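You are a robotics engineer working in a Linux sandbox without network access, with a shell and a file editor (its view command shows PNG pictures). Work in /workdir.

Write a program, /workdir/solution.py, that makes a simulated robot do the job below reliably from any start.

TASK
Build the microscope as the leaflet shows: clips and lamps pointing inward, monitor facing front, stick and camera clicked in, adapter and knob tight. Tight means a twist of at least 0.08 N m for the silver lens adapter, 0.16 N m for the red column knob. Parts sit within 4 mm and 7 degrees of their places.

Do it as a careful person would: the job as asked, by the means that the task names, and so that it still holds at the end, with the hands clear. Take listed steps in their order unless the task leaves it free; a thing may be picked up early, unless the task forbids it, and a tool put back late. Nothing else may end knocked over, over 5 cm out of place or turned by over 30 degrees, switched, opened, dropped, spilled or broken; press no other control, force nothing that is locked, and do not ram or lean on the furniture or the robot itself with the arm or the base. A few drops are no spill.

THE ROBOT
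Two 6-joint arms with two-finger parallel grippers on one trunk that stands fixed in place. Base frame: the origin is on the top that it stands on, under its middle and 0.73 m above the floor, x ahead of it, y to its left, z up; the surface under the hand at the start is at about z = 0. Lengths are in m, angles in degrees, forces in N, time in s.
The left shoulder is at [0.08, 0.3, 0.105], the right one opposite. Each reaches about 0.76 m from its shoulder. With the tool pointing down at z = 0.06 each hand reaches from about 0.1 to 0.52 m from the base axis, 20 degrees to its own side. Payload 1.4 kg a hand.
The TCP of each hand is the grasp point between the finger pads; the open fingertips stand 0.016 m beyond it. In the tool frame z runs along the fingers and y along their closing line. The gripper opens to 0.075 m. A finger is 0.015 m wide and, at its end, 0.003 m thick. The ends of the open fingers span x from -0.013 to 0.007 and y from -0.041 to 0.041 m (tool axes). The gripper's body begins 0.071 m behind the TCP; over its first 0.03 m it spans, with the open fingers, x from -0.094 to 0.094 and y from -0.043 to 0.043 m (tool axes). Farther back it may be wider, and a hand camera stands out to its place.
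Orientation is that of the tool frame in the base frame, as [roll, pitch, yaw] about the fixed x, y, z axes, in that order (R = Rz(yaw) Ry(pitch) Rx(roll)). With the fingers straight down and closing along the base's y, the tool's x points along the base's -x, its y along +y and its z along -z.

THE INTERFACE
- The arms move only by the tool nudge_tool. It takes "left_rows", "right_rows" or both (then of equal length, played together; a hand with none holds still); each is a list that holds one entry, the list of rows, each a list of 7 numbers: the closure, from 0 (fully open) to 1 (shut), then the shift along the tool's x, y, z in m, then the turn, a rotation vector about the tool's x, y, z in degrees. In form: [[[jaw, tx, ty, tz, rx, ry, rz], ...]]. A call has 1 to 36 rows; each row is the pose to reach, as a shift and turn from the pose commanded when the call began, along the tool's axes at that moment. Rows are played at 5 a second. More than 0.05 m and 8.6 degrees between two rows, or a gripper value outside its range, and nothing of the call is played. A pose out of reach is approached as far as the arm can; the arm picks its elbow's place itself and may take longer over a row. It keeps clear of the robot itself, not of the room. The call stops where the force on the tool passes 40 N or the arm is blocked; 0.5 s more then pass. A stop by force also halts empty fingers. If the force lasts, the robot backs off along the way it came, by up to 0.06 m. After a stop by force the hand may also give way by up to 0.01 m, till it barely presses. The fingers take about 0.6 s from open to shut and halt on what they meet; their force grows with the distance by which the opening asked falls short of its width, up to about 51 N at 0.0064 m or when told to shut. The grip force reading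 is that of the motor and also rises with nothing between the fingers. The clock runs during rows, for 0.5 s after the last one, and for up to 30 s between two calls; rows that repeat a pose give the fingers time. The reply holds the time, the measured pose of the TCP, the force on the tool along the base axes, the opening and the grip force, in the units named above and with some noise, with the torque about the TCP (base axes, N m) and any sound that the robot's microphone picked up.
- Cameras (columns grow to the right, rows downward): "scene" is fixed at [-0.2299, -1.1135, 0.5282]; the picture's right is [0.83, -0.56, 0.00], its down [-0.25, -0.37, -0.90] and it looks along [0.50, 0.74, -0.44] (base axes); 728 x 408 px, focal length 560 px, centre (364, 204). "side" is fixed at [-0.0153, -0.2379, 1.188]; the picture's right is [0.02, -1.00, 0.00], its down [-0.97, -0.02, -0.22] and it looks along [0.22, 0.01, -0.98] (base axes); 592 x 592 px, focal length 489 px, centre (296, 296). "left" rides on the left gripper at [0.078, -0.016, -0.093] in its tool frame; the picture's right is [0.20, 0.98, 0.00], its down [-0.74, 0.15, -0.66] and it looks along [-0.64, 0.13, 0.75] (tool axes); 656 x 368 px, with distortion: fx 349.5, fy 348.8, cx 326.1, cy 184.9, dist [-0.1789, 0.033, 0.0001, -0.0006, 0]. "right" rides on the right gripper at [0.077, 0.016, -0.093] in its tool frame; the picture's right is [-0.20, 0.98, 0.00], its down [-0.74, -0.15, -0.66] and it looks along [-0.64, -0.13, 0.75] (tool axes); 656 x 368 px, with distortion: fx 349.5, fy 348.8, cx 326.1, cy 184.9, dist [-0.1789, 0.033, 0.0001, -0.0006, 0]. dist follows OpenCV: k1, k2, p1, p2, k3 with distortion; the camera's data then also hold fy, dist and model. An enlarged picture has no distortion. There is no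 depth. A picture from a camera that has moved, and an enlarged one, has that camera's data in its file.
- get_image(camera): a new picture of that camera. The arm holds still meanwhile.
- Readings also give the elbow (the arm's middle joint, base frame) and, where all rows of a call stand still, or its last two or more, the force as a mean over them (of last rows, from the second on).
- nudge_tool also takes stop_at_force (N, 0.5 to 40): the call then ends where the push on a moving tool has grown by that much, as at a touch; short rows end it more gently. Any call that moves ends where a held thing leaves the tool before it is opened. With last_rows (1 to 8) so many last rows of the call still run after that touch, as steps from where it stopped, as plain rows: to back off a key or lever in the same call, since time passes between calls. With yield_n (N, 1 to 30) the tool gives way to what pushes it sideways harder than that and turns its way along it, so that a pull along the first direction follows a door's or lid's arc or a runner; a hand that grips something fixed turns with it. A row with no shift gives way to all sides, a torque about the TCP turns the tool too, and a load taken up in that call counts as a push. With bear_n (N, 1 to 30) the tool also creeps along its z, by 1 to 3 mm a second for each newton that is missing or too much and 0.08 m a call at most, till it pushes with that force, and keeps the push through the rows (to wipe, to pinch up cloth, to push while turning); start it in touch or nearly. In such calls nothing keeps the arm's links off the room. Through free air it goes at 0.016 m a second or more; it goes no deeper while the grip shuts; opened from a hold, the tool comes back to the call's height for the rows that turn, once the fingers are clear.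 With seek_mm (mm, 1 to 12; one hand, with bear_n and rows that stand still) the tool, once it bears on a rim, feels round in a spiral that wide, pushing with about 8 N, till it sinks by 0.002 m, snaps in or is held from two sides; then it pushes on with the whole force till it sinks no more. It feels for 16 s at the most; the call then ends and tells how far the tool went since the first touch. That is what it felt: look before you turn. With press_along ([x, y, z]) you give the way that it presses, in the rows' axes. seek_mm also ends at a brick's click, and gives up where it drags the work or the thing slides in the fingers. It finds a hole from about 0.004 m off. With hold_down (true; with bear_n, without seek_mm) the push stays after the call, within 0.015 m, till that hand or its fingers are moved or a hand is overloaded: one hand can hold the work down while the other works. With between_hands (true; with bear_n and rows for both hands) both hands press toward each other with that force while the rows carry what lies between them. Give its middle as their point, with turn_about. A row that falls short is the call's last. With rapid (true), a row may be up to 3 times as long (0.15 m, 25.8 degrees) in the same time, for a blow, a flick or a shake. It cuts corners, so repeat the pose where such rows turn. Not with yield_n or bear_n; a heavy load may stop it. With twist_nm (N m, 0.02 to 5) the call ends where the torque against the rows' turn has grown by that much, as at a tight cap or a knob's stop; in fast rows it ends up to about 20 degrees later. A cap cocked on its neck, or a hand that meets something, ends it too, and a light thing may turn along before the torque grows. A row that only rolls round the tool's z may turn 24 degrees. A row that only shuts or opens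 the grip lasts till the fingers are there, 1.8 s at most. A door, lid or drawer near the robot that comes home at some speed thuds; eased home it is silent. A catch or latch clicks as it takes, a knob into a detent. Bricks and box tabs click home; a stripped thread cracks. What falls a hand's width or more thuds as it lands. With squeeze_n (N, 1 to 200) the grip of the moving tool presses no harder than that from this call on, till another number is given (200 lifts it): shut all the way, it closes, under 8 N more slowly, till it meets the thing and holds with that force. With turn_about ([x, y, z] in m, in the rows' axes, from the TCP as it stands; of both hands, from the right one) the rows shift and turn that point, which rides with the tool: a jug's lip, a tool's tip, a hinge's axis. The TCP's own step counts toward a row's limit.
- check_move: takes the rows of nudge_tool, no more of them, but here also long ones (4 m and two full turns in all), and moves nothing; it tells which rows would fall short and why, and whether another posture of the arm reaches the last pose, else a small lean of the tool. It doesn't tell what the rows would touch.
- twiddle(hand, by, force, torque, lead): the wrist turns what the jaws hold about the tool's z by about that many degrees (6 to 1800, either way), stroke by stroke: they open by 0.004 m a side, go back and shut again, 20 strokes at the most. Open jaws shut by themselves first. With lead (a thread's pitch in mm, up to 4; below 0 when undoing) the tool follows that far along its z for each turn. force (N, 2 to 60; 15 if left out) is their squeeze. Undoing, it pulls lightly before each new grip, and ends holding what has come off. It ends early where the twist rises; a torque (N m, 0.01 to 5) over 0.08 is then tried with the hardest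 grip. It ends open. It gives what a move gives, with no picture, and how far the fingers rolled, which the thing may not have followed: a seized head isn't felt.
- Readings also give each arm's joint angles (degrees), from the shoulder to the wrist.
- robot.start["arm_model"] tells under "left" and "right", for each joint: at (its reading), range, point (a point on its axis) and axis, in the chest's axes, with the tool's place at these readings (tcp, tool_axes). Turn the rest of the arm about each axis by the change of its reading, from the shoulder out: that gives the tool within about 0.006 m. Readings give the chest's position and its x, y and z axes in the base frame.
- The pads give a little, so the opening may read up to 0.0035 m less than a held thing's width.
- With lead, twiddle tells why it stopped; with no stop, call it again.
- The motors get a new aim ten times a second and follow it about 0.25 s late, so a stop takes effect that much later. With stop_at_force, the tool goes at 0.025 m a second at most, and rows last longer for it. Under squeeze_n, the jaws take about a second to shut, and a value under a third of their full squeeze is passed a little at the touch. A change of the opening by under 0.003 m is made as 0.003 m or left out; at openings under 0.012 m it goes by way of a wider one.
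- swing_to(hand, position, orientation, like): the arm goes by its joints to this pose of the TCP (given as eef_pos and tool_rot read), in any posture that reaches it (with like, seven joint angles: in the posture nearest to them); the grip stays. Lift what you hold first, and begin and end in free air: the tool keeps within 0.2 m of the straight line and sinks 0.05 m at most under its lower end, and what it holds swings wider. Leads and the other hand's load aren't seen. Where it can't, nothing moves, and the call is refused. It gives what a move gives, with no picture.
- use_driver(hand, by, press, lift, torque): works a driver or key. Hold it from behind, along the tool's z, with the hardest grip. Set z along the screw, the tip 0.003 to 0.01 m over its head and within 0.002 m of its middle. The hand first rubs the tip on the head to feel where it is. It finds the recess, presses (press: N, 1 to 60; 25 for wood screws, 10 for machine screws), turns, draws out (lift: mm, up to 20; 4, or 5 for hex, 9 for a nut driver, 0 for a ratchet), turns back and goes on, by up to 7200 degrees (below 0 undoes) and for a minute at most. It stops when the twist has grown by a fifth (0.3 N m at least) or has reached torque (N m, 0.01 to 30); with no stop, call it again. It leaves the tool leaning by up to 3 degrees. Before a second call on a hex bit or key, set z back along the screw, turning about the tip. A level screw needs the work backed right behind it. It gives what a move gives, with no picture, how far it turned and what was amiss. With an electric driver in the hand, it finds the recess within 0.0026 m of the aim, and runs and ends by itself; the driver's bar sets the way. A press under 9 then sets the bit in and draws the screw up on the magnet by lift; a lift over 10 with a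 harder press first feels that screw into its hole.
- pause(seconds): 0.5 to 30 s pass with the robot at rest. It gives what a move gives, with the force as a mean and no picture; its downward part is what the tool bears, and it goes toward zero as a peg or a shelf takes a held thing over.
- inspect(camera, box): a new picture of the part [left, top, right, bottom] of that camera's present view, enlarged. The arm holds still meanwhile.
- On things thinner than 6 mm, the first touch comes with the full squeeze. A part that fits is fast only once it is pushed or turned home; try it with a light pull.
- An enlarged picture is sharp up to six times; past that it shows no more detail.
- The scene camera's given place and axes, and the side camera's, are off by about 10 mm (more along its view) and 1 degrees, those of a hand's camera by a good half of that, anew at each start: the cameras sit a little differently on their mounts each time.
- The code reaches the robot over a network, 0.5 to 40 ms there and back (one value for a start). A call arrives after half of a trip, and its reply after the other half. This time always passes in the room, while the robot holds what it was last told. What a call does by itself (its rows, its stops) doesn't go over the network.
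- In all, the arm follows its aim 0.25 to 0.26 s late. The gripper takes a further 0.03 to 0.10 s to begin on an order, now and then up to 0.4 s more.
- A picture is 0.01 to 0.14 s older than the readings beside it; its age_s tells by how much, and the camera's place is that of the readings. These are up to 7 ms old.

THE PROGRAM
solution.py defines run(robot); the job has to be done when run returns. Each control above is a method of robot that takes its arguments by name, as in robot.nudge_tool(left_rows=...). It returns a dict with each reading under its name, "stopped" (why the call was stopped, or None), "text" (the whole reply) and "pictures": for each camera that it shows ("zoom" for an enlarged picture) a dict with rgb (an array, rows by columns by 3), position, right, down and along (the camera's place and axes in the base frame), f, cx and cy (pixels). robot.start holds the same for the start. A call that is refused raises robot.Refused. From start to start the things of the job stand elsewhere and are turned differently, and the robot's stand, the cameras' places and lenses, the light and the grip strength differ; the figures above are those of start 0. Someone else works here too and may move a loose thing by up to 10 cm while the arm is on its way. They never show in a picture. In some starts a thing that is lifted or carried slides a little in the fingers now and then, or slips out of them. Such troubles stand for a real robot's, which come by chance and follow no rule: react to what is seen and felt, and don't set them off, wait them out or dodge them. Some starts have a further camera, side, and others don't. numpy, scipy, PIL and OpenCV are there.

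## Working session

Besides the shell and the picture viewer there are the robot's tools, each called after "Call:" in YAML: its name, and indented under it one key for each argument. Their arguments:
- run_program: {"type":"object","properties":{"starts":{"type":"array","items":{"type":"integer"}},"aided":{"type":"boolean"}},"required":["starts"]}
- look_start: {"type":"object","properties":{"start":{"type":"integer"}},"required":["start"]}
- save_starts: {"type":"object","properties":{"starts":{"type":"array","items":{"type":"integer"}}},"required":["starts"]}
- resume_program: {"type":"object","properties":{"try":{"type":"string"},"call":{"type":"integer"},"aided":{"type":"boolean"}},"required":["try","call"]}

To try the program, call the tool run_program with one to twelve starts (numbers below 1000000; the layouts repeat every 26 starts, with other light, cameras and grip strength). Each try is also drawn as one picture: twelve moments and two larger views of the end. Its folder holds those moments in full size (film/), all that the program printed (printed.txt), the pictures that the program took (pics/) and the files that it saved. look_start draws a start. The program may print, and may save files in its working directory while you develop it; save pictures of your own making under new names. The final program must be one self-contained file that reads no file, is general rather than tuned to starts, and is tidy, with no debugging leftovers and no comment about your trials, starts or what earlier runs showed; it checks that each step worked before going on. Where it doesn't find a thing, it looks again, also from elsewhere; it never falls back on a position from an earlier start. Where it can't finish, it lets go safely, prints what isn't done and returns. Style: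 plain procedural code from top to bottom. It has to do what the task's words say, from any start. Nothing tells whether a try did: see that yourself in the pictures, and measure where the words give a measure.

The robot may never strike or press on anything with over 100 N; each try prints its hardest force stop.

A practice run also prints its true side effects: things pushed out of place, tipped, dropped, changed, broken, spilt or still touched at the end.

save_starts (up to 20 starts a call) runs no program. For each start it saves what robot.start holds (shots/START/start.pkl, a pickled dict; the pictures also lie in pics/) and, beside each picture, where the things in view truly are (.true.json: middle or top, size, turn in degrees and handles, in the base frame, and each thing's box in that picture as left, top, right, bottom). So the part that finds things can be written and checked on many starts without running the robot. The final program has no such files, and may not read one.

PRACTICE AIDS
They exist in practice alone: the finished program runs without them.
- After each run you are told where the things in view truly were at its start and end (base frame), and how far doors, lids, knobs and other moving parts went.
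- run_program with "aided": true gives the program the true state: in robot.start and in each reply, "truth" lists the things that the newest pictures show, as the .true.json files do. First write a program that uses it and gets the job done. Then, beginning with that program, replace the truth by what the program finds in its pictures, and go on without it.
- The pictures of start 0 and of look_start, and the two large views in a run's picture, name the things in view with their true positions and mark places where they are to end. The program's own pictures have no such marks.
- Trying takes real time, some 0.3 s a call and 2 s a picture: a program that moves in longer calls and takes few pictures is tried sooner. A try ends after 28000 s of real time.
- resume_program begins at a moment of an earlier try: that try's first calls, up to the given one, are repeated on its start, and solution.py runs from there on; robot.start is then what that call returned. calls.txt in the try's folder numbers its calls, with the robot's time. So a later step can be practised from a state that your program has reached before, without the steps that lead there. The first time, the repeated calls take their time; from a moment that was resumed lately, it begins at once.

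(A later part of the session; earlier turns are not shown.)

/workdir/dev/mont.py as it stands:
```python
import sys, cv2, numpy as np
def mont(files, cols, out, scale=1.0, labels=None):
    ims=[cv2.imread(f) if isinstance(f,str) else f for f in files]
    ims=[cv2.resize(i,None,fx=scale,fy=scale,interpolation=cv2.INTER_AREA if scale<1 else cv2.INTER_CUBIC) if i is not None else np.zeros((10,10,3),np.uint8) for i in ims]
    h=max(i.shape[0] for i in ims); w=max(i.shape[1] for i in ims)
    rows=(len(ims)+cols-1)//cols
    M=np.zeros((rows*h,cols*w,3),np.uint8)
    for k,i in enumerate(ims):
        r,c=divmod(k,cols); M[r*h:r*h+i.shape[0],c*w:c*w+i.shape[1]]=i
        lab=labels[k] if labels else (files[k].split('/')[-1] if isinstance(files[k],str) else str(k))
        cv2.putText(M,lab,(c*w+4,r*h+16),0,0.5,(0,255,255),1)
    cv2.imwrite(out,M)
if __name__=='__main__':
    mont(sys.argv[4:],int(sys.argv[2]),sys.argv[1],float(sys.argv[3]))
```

```bash
cd /workdir; cat dev/dbg.py; cat dev/sl2.py; cat dev/show.sh
```

```text
"""dev helpers: logging hooks, drawing, state save/restore"""
import os; os.environ.setdefault('OPENBLAS_NUM_THREADS','1'); os.environ.setdefault('OMP_NUM_THREADS','1')
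import sys,time,pickle,copy,traceback
sys.path.insert(0,'/workdir/dev')
import micro as m
from micro import *
from mont import mont
np.set_printoptions(precision=3,suppress=True,linewidth=170)
cv2.setNumThreads(1)
def vec(T): return (to_vector(T)*[1000,1000,1000,1/DEG,1/DEG,1/DEG]).round(2)
def draw(pic,items,scale=1.0,text=''):
    im=np.clip(pic.soft[...,::-1],0,255).astype(np.uint8); g=np.log(0.5)/np.log(max(0.1,min(0.5,im.mean()/255))); im=(255*(im/255.)**g).astype(np.uint8)
    im=cv2.resize(im,None,fx=scale,fy=scale,interpolation=cv2.INTER_CUBIC)
    for S,T,others,col in items:
        P,n=visible_edges(pic,S,T,others)
        for x,y in (project(pic,apply(T,P))+0.5)*scale-0.5: cv2.circle(im,(int(x*8),int(y*8)),7,col,-1,cv2.LINE_AA,3)
    cv2.putText(im,text,(4,im.shape[0]-8),0,0.55,(255,0,255),2)
    return im
class Spy:
    def __init__(s,robot,n=0): s._r=robot; s.n=n; s.start=robot.start; s.Refused=robot.Refused; s.last=robot.start; s.truth=robot.start.get('truth'); s.spent=0; s.log=[]; s.zoom=None
    def __getattr__(s,k):
        f=getattr(s._r,k)
        def g(**kw):
            t=time.time(); r=f(**kw); s.spent+=time.time()-t; s.n+=1; s.last=r if k not in('inspect','get_image','check_move') else s.last
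            if r.get('truth'): s.truth=r['truth']
            if 'zoom' in (r.get('pictures') or {}): s.zoom=r['pictures']['zoom']
            s.log.append((s.n,k,kw,{a:b for a,b in r.items() if a not in('pictures','arm_model')}))
            extra=[l for l in r.get('text','').split('\n') if l and not l.startswith(('time_s','left_','right_','chest','left joints allow','right joints allow')) and k!='inspect']
            if (r.get('stopped') or extra) and k!='get_image': print(f'   [{s.n}]',str(r.get('stopped') or '').replace('; the commanded pose is now the measured one',''),*extra)
            return r
        return g
def unpack(path):
    job,n=pickle.load(open(path,'rb')); vars(job).setdefault('snaps',0)
    job.done={LEAFLET[i]:v for i,v in (enumerate(job.done) if isinstance(job.done,list) else job.done.items())}
    for a in job.arms.values():
        if a.load: vars(a.load).setdefault('first_grip',a.load.grip)
    return job,n
def save(job,name):
    r,d=job.robot,job.done; job.robot=None; job.done={LEAFLET.index(k):v for k,v in d.items()}; pickle.dump((job,r.n),open(name+'.pkl','wb')); job.robot,job.done=r,d; print(f'[{r.n}] saved {name}')
def load(robot,path):
    job,n=unpack(path); job.robot=Spy(robot,n); job.failures=0; take_readings(job,robot.start)
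    return job
def slim(pic):
    p=Record(**{k:v for k,v in vars(pic).items() if k not in('soft','arm','fingers')}); p.hand=pic.arm.hand; p.opening=pic.arm.opening; p.contents=copy.deepcopy(pic.arm.job.contents); return p
PICS=[]; T0=time.time(); OUT=sys.stdout
def tolog(): sys.stdout=open('log.txt','w',buffering=1)
def say(*a): print(*a); print(*a,file=OUT)
def revive(run,state='surveyed'):
    job,n=unpack(f'/workdir/runs/{run}/{state}.pkl'); P={p.n:p for p in pickle.load(open(f'/workdir/runs/{run}/pics.pkl','rb'))}
    import glob
    files=sorted(glob.glob(f'/workdir/runs/{run}/pics/*_zoom.png'),key=lambda f:int(os.path.basename(f).split('_')[0]))
    calls=[n for n,k,kw,r in pickle.load(open(f'/workdir/runs/{run}/log.pkl','rb')) if k=='inspect']; files=dict(zip(calls[::-1],files[::-1]))
    def get(n):
        p=Record(**vars(P[n])); p.arm=job.arms[p.hand]; p.fingers=finger_shape(round(p.opening,1))
        p.soft=cv2.GaussianBlur(cv2.imread(files[n])[...,::-1].astype(np.float32),(0,0),0.7)
        job.places=dict(p.places); job.contents=p.contents; p.arm.load=p.load; p.arm.mount=p.mount
        return p
    return job,P,get

def hook(pictures=True):
    os.makedirs('fits',exist_ok=True)
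    fit0,photo0,measure0=m.fit,m.photograph,m.measure
    def photo(arm,points):
        pic=photo0(arm,points); pic.n=arm.job.robot.n; pic.truth=arm.job.robot.truth; pic.load=copy.copy(arm.load); pic.places=dict(arm.job.places); pic.mount=arm.mount; PICS.append(slim(pic)); return pic
    def meas(pic,name,guess,cover):
        T,score,info=measure0(pic,name,guess,cover); d=vec(inv(guess)@T)
        if not getattr(m,'QUIET',False):
            print(f'   [{pic.n}] {pic.arm.hand[0]} {name} {score:.2f} d={d.round(1)}',versus(pic.truth,name,T))
            if pictures:
                o=occluders(pic,name,T); cv2.imwrite(f'fits/{pic.n:04d}_{name.replace(" ","_")}.jpg',draw(pic,[(shape_of(name),inv(pic.pose)@T,o,(0,255,255))],1,f'{pic.n} {name} {score:.2f}'))
        return T,score,info
    m.photograph,m.measure=photo,meas
def finish(job):
    pickle.dump(PICS,open('pics.pkl','wb')); pickle.dump(job.robot.log,open('log.pkl','wb'))
    say('real s',round(time.time()-T0),'in calls',round(job.robot.spent),'cpu',round(time.process_time()),'MB',__import__('resource').getrusage(0).ru_maxrss//1024)
TRUE={'plate':('blue stage plate',0,(0,0,-5)),'clip':('stage clip',0,(-11.4,0,-7)),'long sleeve':('long column sleeve',0,(0,0,-39)),'short sleeve':('short column sleeve',0,(0,0,-23)),
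 'focus arm':('focus arm',90,(49.7,0,-14)),'bracket':('grey monitor bracket',0,(-64.5,0,-11)),'lamp':('spot lamp',0,(-10.5,0,-33)),'stick':('red memory stick',90,(0,0,-13)),
 'lens':('zoom lens',0,(0,0,-46)),'adapter':('silver lens adapter',0,(0,0,-12)),'camera':('blue camera',0,(0,0,-21)),'knob':('red column knob',0,(0,0,-9)),'monitor':('small monitor',90,(0,0,-40))}
def true_pose(truth,name,near):
    k=kind_of(name)
    if k not in TRUE or not truth: return None
    n,dy,off=TRUE[k]; c=[pose(t['centre'],(t['yaw']+dy)*DEG*UP)@at(*off) for t in truth if t['name']==n]
    return min(c,key=lambda T:np.linalg.norm(T[:3,3]-near[:3,3]),default=None)
def versus(truth,name,T):
    W=true_pose(truth,name,T)
    if W is None: return ''
    k=kind_of(name); sym=PARTS[k].turn; d=vec(pose(T[:3,3]-W[:3,3])@pose(turn=to_vector(T@inv(W))[3:]))
    yaw=(np.degrees(np.arctan2(T[1,0],T[0,0])-np.arctan2(W[1,0],W[0,0]))+sym/2)%sym-sym/2 if sym else 0
    return f'err={d[:3].round(1)} tilt={np.degrees(T[:2,2]).round(1)} yaw={yaw:.1f}'
def all_truth(P):
    out={}
    for p in P:
        for t in p.truth or []: out[(t['name'],round(t['centre'][0],2),round(t['centre'][1],2))]=t
    return list(out.values())
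def state(arm,tag=''):
    r=arm.job.robot.last; h=arm.hand
    print(f'   [{arm.job.robot.n}] {tag} {h[0]} tool',vec(tool(arm))[:3],'q',(arm.joints/DEG).round(0),'F',r[h+'_contact_force'],'M',r[h+'_wrist_torque'],'open',round(arm.opening,1),'t',r['time_s'])
def snap(job,tag,cam='scene',box=None):
    r=job.robot.inspect(camera=cam,box=box)['pictures']['zoom'] if box else job.robot.get_image(camera=cam)['pictures'][cam]
    cv2.imwrite(f'fits/{job.robot.n:04d}_{tag}.jpg',np.asarray(r['rgb'])[...,::-1])
def trace(*names):
    for n in names:
        def wrap(f,n=n):
            def g(*a,**k):
                t=time.time(); r=f(*a,**k); arm=next((x for x in a if hasattr(x,'hand')),None)
                if arm: state(arm,n)
                return r
            return g
        setattr(m,n,wrap(getattr(m,n)))
def words(p):
    tilt=lambda g:np.degrees(np.arctan2(g[2,0],-g[2,2]))
    return f'{p.cost:.2f} {p.arm.hand[0]}{-tilt(p.grip):+.0f}'+(f'~{p.skew}' if any(p.skew) else '')+('' if not p.move else f'>{p.move.taker.hand[0]}{-tilt(p.move.grip):+.0f}' if p.move.taker else '_')
def rel(arm,goal): return vec(pose(-goal[:3,3])@tool(arm)@arm.load.pose@inv(pose(turn=to_vector(goal)[3:]))).round(1)
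def trace_in():
    def after(name,f):
        f0=getattr(m,name)
        def g(*a,**k): r=f0(*a,**k); f(r,*a,**k); return r
        setattr(m,name,g)
    def before(name,f):
        f0=getattr(m,name)
        def g(*a,**k): f(*a,**k); return f0(*a,**k)
        setattr(m,name,g)
    N=lambda arm:f'   [{arm.job.robot.n}]'; F=lambda arm:arm.job.robot.last[arm.hand+'_contact_force']
    after('wipe',lambda r,arm,goal,*a:print(N(arm),'wiped',rel(arm,goal),F(arm),'q',(arm.joints/DEG).round(0)))
    after('move_to_height',lambda r,arm,goal,h:print(N(arm),f'to {h/MM:.1f}',rel(arm,goal),F(arm)))
    after('engage',lambda r,arm,step,goal,l:print(N(arm),'engage',r,rel(arm,raised(goal,step.depth))))
    after('slide_home',lambda r,arm,step,goal:print(N(arm),'slide_home',r,rel(arm,goal)))
    after('screw',lambda r,arm,step,goal:print(N(arm),'screw',r,rel(arm,goal)))
    after('stroke_range',lambda r,arm,j:print(N(arm),'stroke',r))
    after('click_in',lambda r,arm,s:print(N(arm),'click_in',r))
    after('press',lambda r,arm,f:f>6 and state(arm,f'press {f}'))
    after('twist_of',lambda r,reply,arm,axis:print(N(arm),f'twist {r:.3f}',rel(arm,axis),reply[arm.hand+'_contact_force']))
    after('close_on',lambda r,arm,*a:state(arm,'close_on'))
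    after('see_load',lambda r,arm:print(N(arm),'load',True,vec(pose(-PAD)@arm.load.pose@arm.load.first_grip@pose(PAD)).round(1)))
    after('gap_to_seat',lambda r,arm,name,step,seat:print(N(arm),'GAP',name,r and round(r,2),versus(arm.job.robot.truth,name,arm.job.places[name])))
    after('see_on_parent',lambda r,arm,name,parent,*d:print(N(arm),'on parent',name,None if r is None else vec(inv(inv(arm.job.places[parent])@arm.job.places[name])@r).round(1)))
    after('clear_view',lambda r,arm,names:print(N(arm),'clear_view',arm.hand,names,round(r[1],2)))
    after('clip_turn',lambda r,job,name,goal:print(f'   [{job.robot.n}] CLIP',name,r and round(r,1),'true',versus(job.robot.truth,name,goal)))
    after('turn_clip',lambda r,job,name,goal:say(f'[{job.robot.n}] turned',name))
    before('find_tongue',lambda *a:Q.append(getattr(m,'QUIET',False)) or setattr(m,'QUIET',True))
    after('find_tongue',lambda r,pic,name,hub:setattr(m,'QUIET',Q.pop()) or print(f'   [{pic.n}] tongue',None if r is None else (round(float(yaw_of(inv(hub)@r)),1),versus(pic.truth,name,r))))
    def confirmed(r,pics,name,guess,lean):
        if name=='base': say(f'   [{pics[-1].n}] BASE',vec(inv(guess)@r[0]).round(1),round(r[1],2))
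    after('confirm',confirmed)
    after('hovering',lambda r,arm,place:print(N(arm),'hover',round((tool_pose(arm,r)@arm.load.pose-place)[2,3]*1000)))
    before('carry_out',lambda p:print(N(p.arm),'PLAN',p.name,words(p)))
    before('insert',lambda arm,step,seat:(save(arm.job,f'held{len(arm.job.done)}'),print(N(arm),'seat',vec(seat).round(1))))
    before('find_again',lambda job,name:setattr(m,'QUIET',True))
    def found(r,job,name): m.QUIET=False; say(f'[{job.robot.n}] found again',name,vec(job.places[name]).round(0),versus(job.robot.truth,name,job.places[name]))
    after('find_again',found)
    def begun(job,step):
        m.QUIET=False; print('=====',step.kind,job.robot.last['time_s'],round(time.time()-T0)); save(job,f'before{len(job.done)}'); pickle.dump(PICS,open('pics.pkl','wb'))
    before('persist',begun)
    before('survey',lambda job:(say('base',vec(job.places['base'])),setattr(m,'QUIET',True)))
    def surveyed(r,job):
        truth=all_truth(PICS)
        for n,T in job.places.items(): print(n,vec(T),versus(truth,n,T))
        save(job,'surveyed')
    after('survey',surveyed)
    after('begin',lambda job,robot:JOB.append(job))
    def told(text):
        job=JOB[-1]; say(f'[{job.robot.n}] >>',text)
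        e=sys.exc_info()[1]
        if e:
            print(''.join(traceback.format_tb(e.__traceback__)[-5:])); m.QUIET=False
            for a in job.arms.values(): state(a,a.load.name if a.load else '-')
            save(job,f'trouble{job.robot.n}')
            if job.robot.truth is not None and len(job.done)<15:
                snap(job,'trouble'); print(brief(job.robot.truth,steps_left(job)[0].kind.split()[-1]))
    m.print=told
JOB=[]; Q=[]
def brief(truth,*names): return ' | '.join(f"{t['name'].split()[-1]} {np.array(t['centre'])*1000} yaw {t['yaw']} tilt {t['tilt']}" for n in names for t in truth if n in t['name'])
def full(robot,path=None):
    """whole job, or the rest of it from a saved state"""
    hook(); tolog(); trace_in()
    try:
        if path:
            job=load(robot,path); JOB.append(job)
            try:
                if 'trouble' in path: m.free_hands(job); m.follow_base(job)
                m.build(job)
                m.print('built')
            except (Trouble,robot.Refused) as t: m.print(f'stopped {t}')
            m.withdraw(job)
        else: m.run(Spy(robot))
    except Exception: say(traceback.format_exc()[-1500:])
    finish(JOB[-1])
def level_views(job,name,z,count=2,near=0.13,far=0.22,lo=62,hi=88):
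    arm=job.arms['right']; target=job.places[name][:3,3]*(1,1,0)+z*MM*UP; set_jaw(arm,75); last=None
    around,slant,roll,distance,up,aside=job.rng.uniform((0,lo*DEG,0,near,8*DEG,-0.3),(2*np.pi,hi*DEG,2*np.pi,far,16*DEG,0.3),(40000,6)).T
    cam=(pose(target,np.outer(around,UP))@pose(turn=np.outer(slant,(0,1,0)))@pose(np.outer(distance,UP),np.outer(roll,UP))@FINGERS_DOWN@pose(turn=np.c_[-up,aside,0*up]))
    q=joints_for(arm,cam@inv(arm.mount)); q=q[joint_room(arm,q)>4*DEG]; q=q[swing_is_safe(q)][:2500]; q=q[room_at(arm,q)>0.012]
    if len(q)==0: return say('no view',name)
    eye=camera_pose(arm,q)[:,:3,3]; way=(eye-target)/np.linalg.norm(eye-target,axis=1)[:,None]; merit=-way[:,2]
    for i in range(len(q)):
        line=np.linspace(eye[i],target,25)
        for o,T in job.places.items():
            if o not in(name,'holder','stand','monitor' if name=='stand' else '') and distances(apply(inv(T),line),shape_of(o).solids).min()<0.015: merit[i]-=1
    for k in range(count):
        b=merit.argmax(); travel(arm,q[b]); pic=m.photograph(arm,apply(job.places[name],1.15*shape_of(name).corners)); PICS[-1].what=name; merit-=np.maximum(0,1-np.linalg.norm(way-way[b],axis=1))
def tru(job,*names):
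    job.robot.get_image(camera='scene')
    return ' | '.join(f"{t['name'].split()[-1]} {np.array(t['centre'])*1000} yaw {t['yaw']} tilt {t['tilt']}" for n in names for t in job.robot.truth if n in t['name'])

from dbg import *
import re
for run in sys.argv[1:]:
    try: job,P,get=revive(run)
    except Exception as e: print(run,e); continue
    L=open(f'/workdir/runs/{run}/log.txt').read()
    ns=[int(n) for n in re.findall(r'\[(\d+)\] load ',L)]; old={int(n):np.array(v.split(),float) for n,v in re.findall(r'\[(\d+)\] load \w+ \[(.*?)\]',L)}
    cnt=0; t=time.time()
    for n in ns:
        if n not in P or P[n].load is None: continue
        pic=get(n); arm=pic.arm; arm.load=copy.copy(pic.load); vars(arm.load).setdefault('first_grip',arm.load.grip); arm.opening=P[n].opening
        arm.joints=true_joints(arm,pic.read); m.photograph=lambda a,p:pic; pic.pose=camera_pose(arm,arm.joints)
        S=[]; m0=measure
        def meas(*a): r=m0(*a); S.append(round(r[1],2)); return r
        m.measure=meas; before=arm.load.pose
        try: m.see_load(arm)
        except Trouble as e: continue
        cnt+=1; d=vec(pose(-PAD)@arm.load.pose@inv(before)@pose(PAD))
        if np.linalg.norm(d[:3])>4 or np.abs(d[3:]).max()>5: print(run,n,arm.load.name,S,d.round(1),versus(pic.truth,arm.load.name,held_pose(arm)))
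    print(run,cnt,round(time.time()-t))
#!/bin/bash
awk -v a=$2 -v b=$3 'match($0,/\[[0-9]+\]/){n=substr($0,RSTART+1,RLENGTH-2)+0} n>=a&&n<=b' /workdir/runs/$1/log.txt | sed 's/^ *//' | tr -s ' ' | cut -c1-170
```

```bash
cd /workdir; ls runs | tail -20; grep -n ">>" runs/037_start52/log.txt | head -5 | cut -c1-200; n=$(grep ">>" runs/037_start52/log.txt | head -1 | sed 's/\[\([0-9]*\)\].*/\1/'); sh dev/show.sh 037_start52 $((n-22)) $((n+1)) | head -60
```

```text
034_start19
034_start37
034_start47
035_start9
036_start22
036_start23
036_start24
036_start25
036_start28
036_start29
036_start41
036_start63
037_start31
037_start46
037_start49
037_start51
037_start52
037_start53
037_start54
037_start62
221:[231] >> Fitting the stick: no grasp leads the stick to its seat.
247:[238] >> Fitting the stick: no grasp leads the stick to its seat.
272:[245] >> Fitting the stick: there is no place to put the stick down.
289:[252] >> Fitting the stick: no grasp leads the stick to its seat.
315:[259] >> Fitting the stick: no grasp leads the stick to its seat.
[209] r second clip 0.62 d=[ 0.8 -0. 0.3 -0.2 0. -0.3] err=[-0.6 -0.1 0.3] tilt=[-0.1 0. ] yaw=0.8
[209] tongue (-0.9, 'err=[-0.7 -0.1 0.3] tilt=[-0.2 0. ] yaw=-0.1')
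[209] CLIP second clip -1.2 true err=[-0.6 -0.9 -0. ] tilt=[0. 0.] yaw=1.1
===== stick 403.6 466
[209] saved before3
[209] PLAN stick 0.21 r-24
[212] r stick 0.60 d=[-1.1 1.8 0.2 0.1 0.1 -0.1] err=[ 0.4 -1.5 -0. ] tilt=[ 0.1 -0.3] yaw=-0.2
[214] r stick 0.54 d=[-0.3 0.4 0.2 -0. 0.1 -0. ] err=[ 0.1 -1.1 0.2] tilt=[ 0.1 -0.3] yaw=-0.2
[225] r stick 0.45 d=[-0.1 0.3 -0.1 0.2 0. -0. ] err=[-0.6 -0.8 -1.3] tilt=[ 0.2 -0.4] yaw=0.8
[225] r stick 0.45 d=[-0.1 0.3 -0.1 0.2 0. -0. ] err=[-0.6 -0.8 -1.2] tilt=[ 0.2 -0.4] yaw=0.8
[225] r stick 0.35 d=[ 0. -1.7 0.6 0.6 -0. -0. ] err=[-0.6 -2.8 -9.6] tilt=[ 0.2 -0.9] yaw=0.8
[225] r stick 0.34 d=[-0. -3.6 1.2 1.3 0. 0. ] err=[ -0.6 -4.7 -18. ] tilt=[ 0.2 -1.6] yaw=0.8
[225] r stick 0.77 d=[ 0. -18.4 -0.2 -15.4 -0. -0. ] err=[ -0.9 -19.5 -1.5] tilt=[ 0.5 15. ] yaw=0.8
[225] load True [-12.4 0. -4.5 -0. -15.4 0. ]
[225] close_on r tool [ 314.59 -141.24 45.01] q [ 12. 2. 40. -47. -24. 105.] F [-0.7, -0.3, 0.3] M [0.0, -0.04, 0.02] open 16.9 t 423.6
[228] r holder 0.21 d=[-2. 0. -0.1 0. 0. -2.5] 
[228] r holder 0.44 d=[-0.7 0.1 0.2 0.2 0. -1.2] 
[231] r stick 0.66 d=[-0. -0.1 0. -0. -0. -0.1] err=[ -1.1 -19. -1.5] tilt=[ 1. 14.9] yaw=0.5
[231] r stick 0.70 d=[-0.1 0.3 0. 0.2 -0. -0. ] err=[-0.7 -0.3 -1.2] tilt=[ 0.7 -0.6] yaw=0.6
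[231] r stick 0.74 d=[-0. 6.6 0. -0. -0. -0.1] err=[ -1.1 -12.6 -12.2] tilt=[ 1. 14.9] yaw=0.5
[231] r stick 0.70 d=[-0. 4.2 0. -0. -0. -0. ] err=[ -1.2 -14.9 -20.6] tilt=[ 1. 14.9] yaw=0.6
[231] r stick 0.74 d=[-0. 6.6 0.1 -0. -0. -0.1] err=[ -1.1 -12.6 -12.2] tilt=[ 1. 14.9] yaw=0.6
[231] load True [-11. -0. 7.9 -0. -15.4 0.1]
[231] PLAN stick inf r-39
[231] >> Fitting the stick: no grasp leads the stick to its seat.
File "/workdir/dev/micro.py", line 2129, in persist
return install(job, step)
File "/workdir/dev/micro.py", line 2093, in install
arm = fetch(job, step)
File "/workdir/dev/micro.py", line 2081, in fetch
carry_out(plan)
~~~~~~~~~^^^^^^
File "/workdir/dev/dbg.py", line 121, in g
def g(*a,**k): f(*a,**k); return f0(*a,**k)
~~^^^^^^^^
File "/workdir/dev/micro.py", line 2063, in carry_out
raise Trouble(f"no grasp leads the {plan.name} to its seat")

[231] - l tool [172.54 616.59 323.79] q [ 70. -22. 7. -48. -0. 1.] F [0.7, 0.2, 0.0] M [-0.03, 0.01, 0.04] open 0.0 t 431.6
[231] stick r tool [ 312.68 -140.73 68.01] q [ 12. -0. 36. -41. -24. 105.] F [-2.5, -1.3, -2.7] M [0.07, -0.06, 0.01] open 16.9 t 431.6
[231] saved trouble231
stick [ 314. -139. 56.] yaw -92.0 tilt 0
```

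```bash
cd /workdir; sh dev/show.sh 037_start31 1020 1130 | grep -v "^File\|^\^\|^return\|^raise" | head -150
```

```text
[1025] found again camera [ 146. -177. 21. 115. -16. 113.] err=[-20.6 6.8 20.7] tilt=[ 53.5 -20.5] yaw=0.0
[1025] PLAN camera 0.16 l+96
[1028] l camera 0.65 d=[ 1. -0.4 -0.1 -0.2 -0.2 0. ] err=[-20.3 7.7 20.2] tilt=[ 53.5 -20.6] yaw=0.0
[1030] l camera 0.66 d=[ 0.5 0.8 1.2 -0.1 0.1 0. ] err=[-19. 7.8 21. ] tilt=[ 53.5 -20.5] yaw=0.0
[1039] >> Fitting the camera: the hand does not get to its place.
def g(*a,**k): f(*a,**k); return f0(*a,**k)
~~^^^^^^^^
take(plan)
~~~~^^^^^^
[1039] - l tool [ 174.76 -189.38 32.4 ] q [-75. 55. -45. -19. -1. -54.] F [0.9, -1.7, 1.5] M [0.0, 0.01, -0.04] open 57.7 t 1809.5
[1039] - r tool [ 171.34 -612.8 319.24] q [-69. -22. 8. -48. 0. 0.] F [0.4, 1.1, -1.2] M [0.05, 0.01, 0.01] open 0.0 t 1809.5
[1039] saved trouble1039
camera [ 167. -184. 21.] yaw -111.0 tilt 90
[1050] r base 0.88 d=[-0.2 1.6 0.4 -0. 0. 0.4] 
[1046] r base 0.88 d=[-0.4 1.4 -0.2 0.1 -0. 0.3] 
[1048] r base 0.74 d=[-0.9 -0.1 0.4 0. 0. -0.1] 
[1050] r base 0.87 d=[ 0.1 0.3 0.3 -0. 0.1 0.1] 
[1046] r base 0.88 d=[ 0. -0. -0. 0. -0. 0.] 
[1048] r base 0.73 d=[-0.6 -1.4 0.2 -0. 0.1 -0.2] 
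[1050] BASE [-0.4 1.2 -0. 0. 0. 0.3] 0.83
[1066] found again camera [ 146. -177. 21. 78. 54. 54.] err=[-20.8 6.7 21.1] tilt=[ 53.4 -20.7] yaw=0.0
[1066] PLAN camera 0.21 r+90
[1071] r camera 0.67 d=[ 0.4 0.7 0.5 -0. 0.3 0. ] err=[-20.2 6.9 21.8] tilt=[ 53.6 -20.4] yaw=0.0
[1073] r camera 0.68 d=[ 0.2 -0. 0.3 -0. -0. 0. ] err=[-19.9 7. 21.8] tilt=[ 53.6 -20.4] yaw=0.0
[1081] r camera 0.66 d=[ 0.2 -0.1 0.7 -0.1 -0.1 -0. ] err=[-19.3 6.7 21.6] tilt=[ 53.5 -20.6] yaw=0.0
[1081] r camera 0.66 d=[ 0.2 -0.1 0.7 -0.1 -0.1 -0. ] err=[-19.3 6.7 21.6] tilt=[ 53.5 -20.6] yaw=0.0
[1081] r camera 0.59 d=[ 0.1 8.4 0.9 0.1 -0. 0. ] err=[-19.1 6.5 21.2] tilt=[ 53.5 -20.5] yaw=0.0
[1081] r camera 0.08 d=[ 0. 3. 6.1 -0.4 -0. -0. ] err=[-14.3 4.7 6.8] tilt=[ 53.5 -20.5] yaw=0.0
[1081] r camera 0.66 d=[ 0.2 -0.1 0.7 -0.1 -0.1 -0. ] err=[-19.3 6.7 21.6] tilt=[ 53.5 -20.6] yaw=0.0
[1081] load True [-0.7 0.2 0.1 0. -0.1 0.1]
[1081] close_on r tool [ 174.11 -187.28 28.81] q [ 31. -15. 51. -35. -1. 52.] F [-1.4, -0.4, -0.1] M [-0.01, 0.06, -0.01] open 41.0 t 1914.9
[1083] r camera 0.70 d=[-0.1 -0. 0.1 0. -0. -0. ] err=[-19.5 6.5 21.9] tilt=[ 53.5 -20.6] yaw=0.0
[1083] r camera 0.70 d=[-0.1 -0.1 0.8 -0.1 -0. -0. ] err=[-19.5 6.5 21.9] tilt=[ 53.5 -20.6] yaw=0.0
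[1083] r camera 0.69 d=[-0.1 8.8 0.2 0.1 -0. -0. ] err=[-19.4 6.4 21.8] tilt=[ 53.5 -20.6] yaw=0.0
[1083] r camera 0.25 d=[ 0.1 5.7 6.8 3.4 -0.1 0. ] err=[-13.1 4.2 9.6] tilt=[ 53.3 -20.6] yaw=0.0
[1083] r camera 0.70 d=[-0.1 -0. 0.1 0. -0. -0. ] err=[-19.5 6.5 21.9] tilt=[ 53.5 -20.6] yaw=0.0
[1083] load True [-0.8 -0.1 0.1 0. -0.1 0. ]
[1083] saved held14
[1083] seat [ 0. 0. 15.2 0. 0. -45. ]
[1083] hover 30
[1085] r camera 0.77 d=[-0.3 -0.3 -0.2 -0.1 0. -0. ] err=[ 1.8 0. -0.4] tilt=[-1.5 0.5] yaw=0.0
[1085] r camera 0.77 d=[-0.3 -0.4 0.6 -0.2 0. -0. ] err=[ 1.8 0. -0.4] tilt=[-1.5 0.5] yaw=0.0
[1085] r camera 0.77 d=[-0.2 -0.4 8.7 -0.2 0. -0. ] err=[ 1.7 0.1 -0.5] tilt=[-1.5 0.5] yaw=0.0
[1085] r camera 0.21 d=[-0.1 0.1 1.5 0.6 -0. -0. ] err=[ 1.4 0.2 -16.7] tilt=[-0.8 0.3] yaw=0.0
[1085] load True [-0.6 -0.2 0.3 0. -0.2 -0. ]
[1086] r adapter 0.35 d=[-0.2 -0.3 -0.2 0.1 0. 0. ] err=[-0. -0.3 -0.8] tilt=[-1.7 0. ] yaw=0.0
[1089] r camera 0.72 d=[ 0.2 0.2 0.1 -0.1 -0.1 0. ] err=[ 1.6 0.2 -0.4] tilt=[-1.9 0.3] yaw=0.0
[1089] r camera 0.72 d=[ 0.2 -0.2 0.6 -0.3 -0.1 0. ] err=[ 1.6 0.2 -0.4] tilt=[-1.9 0.3] yaw=0.0
[1089] r camera 0.71 d=[ 0.2 0. 9. -0. -0.1 0. ] err=[ 1.5 0.3 -0.5] tilt=[-1.8 0.3] yaw=0.0
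[1089] r camera 0.30 d=[ 0.2 -0.9 -0.8 -1. 0. 0. ] err=[ 2.6 -0.1 -19.2] tilt=[-2.7 0.6] yaw=0.0
[1089] r camera 0.72 d=[ 0.2 0.2 0.1 -0.1 -0.1 0. ] err=[ 1.6 0.2 -0.4] tilt=[-1.9 0.3] yaw=0.0
[1089] load True [-0.7 0.2 0. -0. -0.4 0.1]
[1090] r adapter 0.45 d=[-0.6 -0.5 0.1 0.3 -0. -0. ] err=[ 0.3 -0.6 -0.4] tilt=[-1.6 0.1] yaw=0.0
[1092] wiped [ 0.4 -0.6 0.4 -0.2 0.2 -1. ] [-2.1, -1.0, 2.9] q [ 48. -67. 75. -98. 64. -0.]
[1093] engage True [ 0.8 -0.4 -7.4 -0.6 0.2 -1. ]
[1094] press 10 r tool [ 282.98 -269.24 194.77] q [ 48. -67. 75. -99. 64. -1.] F [-7.4, 1.1, 9.9] M [-0.01, 0.1, -0.01] open 41.0 t 1938.4
[1095] press 14 r tool [ 282.62 -269.35 194.04] q [ 48. -66. 75. -100. 65. -2.] F [-8.0, -1.5, 14.6] M [-0.08, 0.08, 0.09] open 41.0 t 1939.7
[1096] heard: snap
[1096] press 18 r tool [ 282.83 -269.55 191.47] q [ 48. -66. 76. -100. 65. -2.] F [-4.1, -1.3, 17.6] M [-0.17, -0.29, 0.09] open 41.0 t 1941.0
[1096] click_in True
[1100] r adapter 0.10 d=[ 1. -1.6 0.2 0. 0. 0.2] err=[ 0.5 1.4 -0.3] tilt=[-1.8 0. ] yaw=0.0
[1100] on parent camera None
[1100] clear_view right ('camera', 'adapter') 0.15
[1100] >> Fitting the camera: no free way was found.
travel(looker, joints)
~~~~~~^^^^^^^^^^^^^^^^
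corners = [arm.joints] + route(arm, goal)
~~~~~^^^^^^^^^^^

[1100] - l tool [178.47 618.99 316.51] q [ 72. -22. 8. -48. 1. 1.] F [0.6, 0.5, 1.8] M [-0.06, 0.0, 0.02] open 0.0 t 1945.1
[1100] - r tool [ 249.56 -259.1 194.74] q [ 68. -70. 75. -96. 85. -2.] F [2.7, 1.0, 3.2] M [-0.03, 0.03, 0.03] open 58.1 t 1945.1
[1100] saved trouble1100
camera [ 288. -271. 190.] yaw -127.0 tilt 1
[1106] r base 0.89 d=[-0.5 0.6 0.6 0. 0. 0.1] 
[1110] r base 0.75 d=[-0.8 2. 0.3 0. -0. 0.5] 
[1108] r base 0.87 d=[-0.2 -1.3 -0.2 0.1 0. 0.1] 
[1106] r base 0.89 d=[0. 0. 0.1 0. 0. 0. ] 
[1110] r base 0.75 d=[-0.4 1.4 -0.1 0.1 -0. 0.4] 
[1108] r base 0.86 d=[ 0.2 -1.9 -0.4 0.1 -0. -0. ] 
[1110] BASE [-0.5 0.2 0.4 0.1 0. 0.2] 0.84
[1110] PLAN camera 0.05 r+24
[1113] r camera 0.77 d=[-1.5 -1.4 1.8 1. -0.1 -0. ] err=[ 1.5 -0.8 0.5] tilt=[-0.8 -0.1] yaw=0.0
[1115] r camera 0.72 d=[ 0.6 0.1 -0.1 0. -0.1 0. ] err=[ 1.4 -0.2 0.4] tilt=[-0.8 -0.3] yaw=0.0
[1120] r camera 0.71 d=[ 0. 0.1 0.5 -0. 0.1 -0. ] err=[ 1.2 -1.2 1.2] tilt=[-0.8 -0.2] yaw=0.0
[1120] r camera 0.71 d=[ 0. 0.1 0.5 -0. 0.1 -0. ] err=[ 1.2 -1.2 1.2] tilt=[-0.8 -0.2] yaw=0.0
[1120] r camera 0.71 d=[ 0. -0.1 9.5 0. 0.1 -0. ] err=[ 1.2 -1.2 1.2] tilt=[-0.7 -0.2] yaw=0.0
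[1120] r camera 0.19 d=[-0.2 -1.3 3.4 -0.6 -0. 0. ] err=[ 2.6 -1.3 -13.9] tilt=[-1.4 -0.3] yaw=0.0
[1120] r camera 0.71 d=[ 0. 0.1 0.5 -0. 0.1 -0. ] err=[ 1.2 -1.2 1.2] tilt=[-0.8 -0.2] yaw=0.0
[1120] load True [-0.1 0.1 -0.5 0.1 -0. -0. ]
[1120] close_on r tool [ 284.28 -271.36 192.23] q [ 7. -19. 17. -21. 3. 7.] F [0.8, 1.0, 2.0] M [-0.02, 0.01, 0.0] open 41.0 t 1979.9
[1122] r camera 0.75 d=[-0.2 -0.3 -0.2 0. 0.1 0. ] err=[ 0.3 -0.5 1.1] tilt=[-0. -0.3] yaw=0.0
[1122] r camera 0.75 d=[-0.2 -0.2 0.4 0. 0.1 0. ] err=[ 0.3 -0.5 1.1] tilt=[-0. -0.3] yaw=0.0
[1122] r camera 0.75 d=[-0.2 -0.4 8.8 0. 0.1 0. ] err=[ 0.3 -0.5 1. ] tilt=[-0. -0.3] yaw=0.0
[1122] r camera 0.22 d=[-0.3 -1.1 4.3 -0.7 -0. 0. ] err=[ 1.1 -0.5 -12.4] tilt=[-0.8 -0.4] yaw=0.0
[1122] r camera 0.75 d=[-0.2 -0.3 -0.2 0. 0.1 0. ] err=[ 0.3 -0.5 1.1] tilt=[-0. -0.3] yaw=0.0
[1122] load True [-0.4 -0.2 -0.2 0. 0. -0. ]
[1122] saved held14
[1122] seat [ 0. 0. 15.2 0. 0. 0. ]
[1122] hover 30
[1124] r camera 0.80 d=[-0.2 0.6 0. -0. 0.1 -0. ] err=[ 1.2 -0.6 1.4] tilt=[-1.3 0.2] yaw=0.0
[1124] r camera 0.80 d=[-0.2 0.4 0.4 -0. 0.1 -0. ] err=[ 1.2 -0.6 1.4] tilt=[-1.3 0.2] yaw=0.0
[1124] r camera 0.80 d=[-0.2 0.4 9. -0. 0.1 -0. ] err=[ 1.2 -0.5 1.3] tilt=[-1.2 0.2] yaw=0.0
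[1124] r camera 0.17 d=[-0. -2.4 2.6 0.2 0. -0. ] err=[ 3.8 1. -14. ] tilt=[-1. 0.2] yaw=0.0
[1124] load True [ 0.2 -0.2 -0.5 0.1 -0. -0. ]
[1125] r adapter 0.07 d=[-4.2 -3.6 4.2 -0.3 0.2 -0.2] err=[ 6.7 -1.1 -36.2] tilt=[-2.2 0.1] yaw=0.0
[1129] r camera 0.78 d=[-0.4 -0.2 -0.1 -0. 0.1 0. ] err=[0.5 0.5 0.8] tilt=[-1.7 0.1] yaw=0.0
[1129] r camera 0.78 d=[-0.4 0.2 0.3 -0. 0.1 0. ] err=[0.5 0.5 0.8] tilt=[-1.7 0.1] yaw=0.0
[1129] r camera 0.78 d=[-0.4 -0.5 8.9 0. 0.1 0. ] err=[0.6 0.5 0.8] tilt=[-1.7 0.1] yaw=0.0
[1129] r camera 0.23 d=[-0.3 -1.3 3.5 -1.1 -0. 0. ] err=[ 1.4 0.9 -13.6] tilt=[-2.5 -0.6] yaw=0.0
[1129] load True [ 0. -0.4 -0.4 0.1 -0. -0. ]
[1130] r adapter 0.24 d=[-0.8 -1. 1.6 -0. 0.1 -0. ] err=[ 2.8 0.6 -7.9] tilt=[-1.9 0.1] yaw=0.0
[1130] clear_view left ('camera', 'adapter') 0.42
```

```bash
cd /workdir; grep -n ">>\|=====\|heard\|found again\|PLAN" runs/037_start31/log.txt | cut -c1-170 | tail -70
```

```text
59:===== plate 272.4 335
61:   [112] PLAN plate 0.00 r+0
102:===== clip 320.1 375
104:   [146] PLAN first clip 0.00 r+0
107:[151] >> Fitting the clip: the first clip is not where it was.
135:[165] found again first clip [307. -68.  -1.  -0.   0. -84.] err=[-0.5 -0.6 -0.6] tilt=[ 0. -0.] yaw=-0.9
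136:   [165] PLAN first clip 0.02 r+12
154:   [179] PLAN first clip 0.00 r+12
181:===== clip 393.4 440
183:   [198] PLAN second clip 0.06 r+0
201:   [208] PLAN second clip 0.00 r+0
236:===== stick 457.3 521
238:   [231] PLAN stick 0.06 r+48
277:   [264]  heard: snap
290:===== lamp 518.8 609
292:   [272] PLAN first lamp 0.02 r+6
335:===== lamp 560.4 678
337:   [305] PLAN second lamp 0.01 r+6
381:===== long sleeve 604.5 753
383:   [335] PLAN long sleeve 0.07 r+60
427:===== focus arm 663.9 852
429:   [374] PLAN focus arm 0.05 r+42
476:===== lens 723.6 953
478:   [414] PLAN lens 0.02 r+18
520:===== adapter 768.5 1024
522:   [449] PLAN adapter 0.01 r+12
635:===== camera 1005.2 1657
637:   [592] PLAN camera 0.02 r+18
673:   [616]  heard: snap
680:===== short sleeve 1045.8 1766
682:   [621] PLAN short sleeve 0.10 r+24
724:===== bracket 1094.5 1901
726:   [657] PLAN bracket 1.55 r+0~(0, -7)>l+90
763:   [689] PLAN bracket 0.18 l+90
793:===== knob 1203.4 2154
795:   [715] PLAN knob 0.03 r+24
937:===== monitor 1561.6 3296
939:   [926] PLAN monitor 1.56 r+30_
964:   [954] PLAN monitor 1.10 r+0>l+96
1001:   [978] PLAN monitor 0.47 l+95
1019:   [989]  heard: pop, thud
1038:===== camera 1719.4 3718
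1040:[1025] found again camera [ 146. -177.   21.  115.  -16.  113.] err=[-20.6   6.8  20.7] tilt=[ 53.5 -20.5] yaw=0.0
1041:   [1025] PLAN camera 0.16 l+96
1044:[1039] >> Fitting the camera: the hand does not get to its place.
1071:[1066] found again camera [ 146. -177.   21.   78.   54.   54.] err=[-20.8   6.7  21.1] tilt=[ 53.4 -20.7] yaw=0.0
1072:   [1066] PLAN camera 0.21 r+90
1108:   [1096]  heard: snap
1114:[1100] >> Fitting the camera: no free way was found.
1139:   [1110] PLAN camera 0.05 r+24
1311:[1281] >> Fitting the camera: the camera does not go in.
1327:   [1283]  heard: pop
1336:   [1289] PLAN camera 0.47 r+8_
1343:   [1297] PLAN camera 0.04 r+18
1378:   [1320]  heard: snap
1381:   [1322]  heard: pop
1402:[1338] >> Fitting the camera: the camera is not seen in its seat.
1425:[1355] found again camera [ 282. -275.  171.  -14.   -4.  118.] err=[ 5.4 -2.5  0.2] tilt=[-11.7   3. ] yaw=0.0
1426:   [1355] PLAN camera 0.07 r+36
1428:[1360] >> Fitting the camera: the camera is not where it was.
1455:   [1381]  heard: thud
1456:[1386] found again camera [ 133. -287.   23.  -61.  -75.  -60.] err=[  4.9 -20.8  22.6] tilt=[-11.3  56.2] yaw=0.0
1457:   [1386] PLAN camera inf l-180>r+72
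1458:[1386] >> Fitting the camera: no grasp leads the camera to its seat.
1483:   [1393] PLAN camera inf l-180>r+48
1484:[1393] >> Fitting the camera: no grasp leads the camera to its seat.
1509:   [1400] PLAN camera inf l-180>r+30
1510:[1400] >> Fitting the camera: no grasp leads the camera to its seat.
1528:[1401] >> Stopped: the camera could not be fitted. Not fitted: camera.
```

```bash
cd /workdir; sh dev/show.sh 037_start31 926 1000 | grep -v " monitor 0\.[0-9]* d=" | head -60; sh dev/show.sh 037_start31 1281 1360 | grep -v "camera 0\.[0-9]* d=\| base 0" | head -70
```

```text
[926] r knob 0.59 d=[ 0.2 -0.4 0.2 0.1 0.1 -0. ] err=[0.8 0.5 0.2] tilt=[0.1 0.2] yaw=0.0
[926] r knob 0.59 d=[ 0.3 -0.4 0.2 0.1 0. -0. ] err=[0.7 0.6 0.2] tilt=[0.1 0.1] yaw=0.0
[926] on parent knob [ 0.2 -0.4 0.2 0.1 0.1 -0. ]
[926] GAP knob 0.17 err=[ 0.4 0. -0. ] tilt=[0. 0.] yaw=0.0
===== monitor 1561.6 3296
[926] saved before14
[926] PLAN monitor 1.56 r+30_
[942] load True [-2.7 0.1 -0.9 -0.2 -0.6 0.1]
[942] close_on r tool [ 527.34 -574.24 71.78] q [-28. 52. -45. -33. 14. 24.] F [-2.2, 1.4, 0.5] M [0.01, -0.02, -0.02] open 13.7 t 1608.1
[945] r stand 0.45 d=[-3.2 0.2 -1.1 0.1 0. -0.6] 
[945] r stand 0.39 d=[ 0.6 2.3 -2.6 18. 0.3 0.4] 
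[946] load True [-2.4 0.3 -1.1 -0.3 -0.5 0.1]
[946] hover 30
[948] load True [-3.7 0.2 -0.2 -0.2 -0.4 0.2]
[954] PLAN monitor 1.10 r+0>l+96
[961] load True [-0.9 -0.1 -0.6 0. 1.1 -0.1]
[961] close_on r tool [ 289.76 -436.77 72.91] q [-32. 11. 15. -26. 0. 13.] F [0.4, 0.2, 2.1] M [-0.03, 0.0, 0.06] open 13.7 t 1648.4
[963] load True [-1.2 -0.1 -0.3 -0.1 0.5 -0.1]
[965] load True [-0. 0. 0.2 -0.1 0.4 -0.2]
[974] load True [-0. 0. 0. -0. -0. -0.]
[974] close_on l tool [219.05 -79.69 222.62] q [ -85. -3. 60. -160. -27. 67.] F [-0.2, 1.6, 1.5] M [0.28, 0.25, -0.19] open 14.0 t 1673.0
[977] load True [ 7. -0. -3.1 0.5 -1.2 -0.1]
[978] PLAN monitor 0.47 l+95
[978] saved held14
[978] seat [93.2 0. 5. 0. 0. 90. ]
[978] hover 30
[980] load True [ 6.3 -0.2 -2.1 0.2 -1.7 -0.1]
[981] l bracket 0.00 d=[ 0. -0. 0. 0. 0. -0.] err=[0.2 0.5 0.8] tilt=[ 0. -2.5] yaw=1.2
[986] load True [ 6.4 -0.1 -2.2 -0. -1.8 -0. ]
[987] l bracket 0.67 d=[ 0.2 -1.3 -0.8 0.1 -0. 0.2] err=[-1.1 0.4 -0. ] tilt=[-0.1 -2.5] yaw=1.4
[989] heard: pop, thud
[989] wiped [-2. 1.9 1. 2.6 2.2 -1. ] [-7.3, 11.6, -4.0] q [-55. 54. -49. -94. 35. -2.]
[990] engage True [ -4.1 0.9 -20.9 3.4 3. -1.1]
[991] stopped in row 2 (left hand): the force on the tool changed by as much as was asked; the commanded pose now lies on the row's line, as far along as the tool got sto
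[991] to -1.5 [-3.6 0.8 0.2 3.2 3. -1. ] [1.8, -2.5, 2.7]
[992] slide_home True [-5.3 0.5 -4.6 3.2 3.2 -1.2]
[996] l bracket 0.68 d=[-0.4 -0.9 -0.1 0.2 -0.1 -1.1] err=[-0.6 -0.1 1.8] tilt=[-0.2 -2.4] yaw=0.1
[997] on parent monitor [-0.2 -0. -0. 0. -0.3 -0.1]
[997] GAP monitor 0.09 err=[ 2.7 -0.3 -2.3] tilt=[ 0. -2.5] yaw=1.2
[997] clear_view left ('first clip',) 0.83
[999] l first clip 0.50 d=[ 0.8 -1.1 -0.1 -0.1 -0. -0.1] err=[-1.2 -1.5 -0.1] tilt=[0.1 0. ] yaw=4.1
[999] tongue (-4.9, 'err=[-1.3 -1.5 -0.1] tilt=[ 0.1 -0. ] yaw=-0.8')
[999] CLIP first clip -5.0 true err=[-0.2 -0.7 -0. ] tilt=[0. 0.] yaw=4.2
[999] clear_view left ('second clip',) 0.82
[1281] to 12.5 [ 1.3 -0.3 9.4 -0.3 0.5 -1.4] [-1.8, -0.1, -4.7]
[1281] >> Fitting the camera: the camera does not go in.
File "/workdir/dev/micro.py", line 2129, in persist
return install(job, step)
File "/workdir/dev/micro.py", line 2096, in install
insert(arm, step, step.seats[costs[:, 0].argmin()])
~~~~~~^^^^^^^^^^^^^^^^^^^^^^^^^^^^^^^^^^^^^^^^^^^^^
File "/workdir/dev/dbg.py", line 121, in g
def g(*a,**k): f(*a,**k); return f0(*a,**k)
~~^^^^^^^^
File "/workdir/dev/micro.py", line 1994, in insert
raise Trouble(f"the {load.name} does not go in")

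[1281] - l tool [186.43 613.86 320.77] q [ 70. -23. 8. -48. 0. 0.] F [1.1, -0.2, -0.4] M [0.04, -0.03, -0.06] open 0.0 t 2246.1
[1281] camera r tool [ 287.3 -271.36 199.14] q [ 9. -4. 2. -5. -2. -20.] F [-1.8, -0.1, -4.7] M [0.03, 0.33, 0.04] open 41.0 t 2246.1
[1281] saved trouble1281
camera [ 287. -270. 199.] yaw -98.0 tilt 2
[1283] heard: pop
[1283] to 27.5 [16.8 -0.3 30.3 0.2 -7.5 -1.6] [0.5, -0.2, -2.6]
[1289] BASE [-0.2 0.5 0.2 -0.1 0. 0.3] 0.75
[1289] PLAN camera 0.47 r+8_
[1289] hover 30
[1291] load True [ 0.7 -0.1 -4.6 0.1 -14.5 -0. ]
[1297] PLAN camera 0.04 r+18
[1305] load True [-1.2 0.1 -1.6 0.2 -0.2 -0.1]
[1305] close_on r tool [ 287.06 -513.03 22.54] q [-43. 8. 31. -56. 1. 2.] F [-1.2, -0.1, 0.6] M [0.01, -0.04, 0.01] open 41.0 t 2293.9
[1307] load True [-1.7 0.2 -1.4 0.2 -0.2 -0.1]
[1307] saved held14
[1307] seat [ 0. 0. 15.2 0. 0. 0. ]
[1307] hover 30
[1309] load True [-1.2 -0.3 -1.4 0.2 -0.1 -0. ]
[1310] r adapter 0.49 d=[-0.1 -1.1 1.8 0.1 -0.1 -0. ] err=[0.6 0.1 1.3] tilt=[-1.7 -0. ] yaw=0.0
[1313] load True [-1.7 -0.4 -1.3 0.1 -0.1 -0. ]
[1314] r adapter 0.51 d=[-0.9 -1.1 1.6 -0. 0. -0. ] err=[ 1. -0.5 1.1] tilt=[-1.8 -0. ] yaw=0.0
[1316] wiped [-2.1 -0.6 1.7 0. 1.4 -0.9] [3.0, 0.0, 1.5] q [ 5. -13. 11. -14. -7. -23.]
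[1317] engage True [-2.7 -1.2 -7.1 -0.1 1.6 -1.3]
[1318] press 10 r tool [ 281.61 -274.4 190.54] q [ 5. -13. 12. -14. -7. -23.] F [-0.4, 1.0, 9.0] M [-0.04, -0.1, -0.04] open 41.0 t 2312.2
[1319] press 14 r tool [ 281.74 -274.18 189.51] q [ 5. -13. 11. -14. -7. -23.] F [0.9, 1.5, 14.1] M [-0.06, -0.09, 0.0] open 41.0 t 2313.6
[1320] heard: snap
[1320] press 18 r tool [ 281.66 -274.89 187.78] q [ 5. -12. 12. -14. -7. -23.] F [0.3, 1.5, 18.3] M [-0.22, -0.06, -0.06] open 41.0 t 2314.9
[1320] click_in True
[1322] heard: pop
[1324] r adapter 0.80 d=[-0. -0. 0. -0. -0. -0.] err=[ 1.7 -1.3 0.5] tilt=[-1.8 -0. ] yaw=0.0
[1325] on parent camera None
[1325] clear_view right ('camera', 'adapter') 0.15
[1327] r adapter 0.60 d=[-0.2 0.2 0. 0. 0. -0. ] err=[ 1.5 -1.6 0.5] tilt=[-1.8 0. ] yaw=0.0
[1328] on parent camera None
[1329] clear_view left ('camera', 'adapter') 0.2
[1332] l adapter 0.81 d=[ 2.1 2.7 1.4 0.3 -0.1 -0.3] err=[-1.8 -0.8 1.8] tilt=[-1.5 0.1] yaw=0.0
[1333] on parent camera None
[1335] clear_view right ('camera', 'adapter') 0.17
[1337] r adapter 0.79 d=[ 0.8 -0. 0.2 0. -0.1 0.1] err=[ 1.3 -0.6 0.6] tilt=[-1.8 -0.1] yaw=0.0
[1338] on parent camera None
[1338] GAP camera None err=[11.1 1.7 -3.3] tilt=[-1.8 -0. ] yaw=0.0
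[1338] >> Fitting the camera: the camera is not seen in its seat.
File "/workdir/dev/micro.py", line 2129, in persist
return install(job, step)
File "/workdir/dev/micro.py", line 2096, in install
insert(arm, step, step.seats[costs[:, 0].argmin()])
~~~~~~^^^^^^^^^^^^^^^^^^^^^^^^^^^^^^^^^^^^^^^^^^^^^
File "/workdir/dev/dbg.py", line 121, in g
def g(*a,**k): f(*a,**k); return f0(*a,**k)
~~^^^^^^^^
File "/workdir/dev/micro.py", line 1987, in insert
raise Trouble(f"the {load.name} is not seen in its seat")

[1338] - l tool [189.69 616.27 317.63] q [ 69. -22. 8. -48. 0. 0.] F [0.4, 0.2, 1.0] M [-0.03, 0.01, -0.08] open 0.0 t 2352.7
[1338] - r tool [ 244.85 -282.14 250.69] q [ 22. -36. 16. -13. 7. -60.] F [1.5, -1.6, 1.1] M [0.06, -0.05, 0.04] open 57.7 t 2352.7
[1338] saved trouble1338
camera [ 277. -272. 192.] yaw -150.0 tilt 22
```

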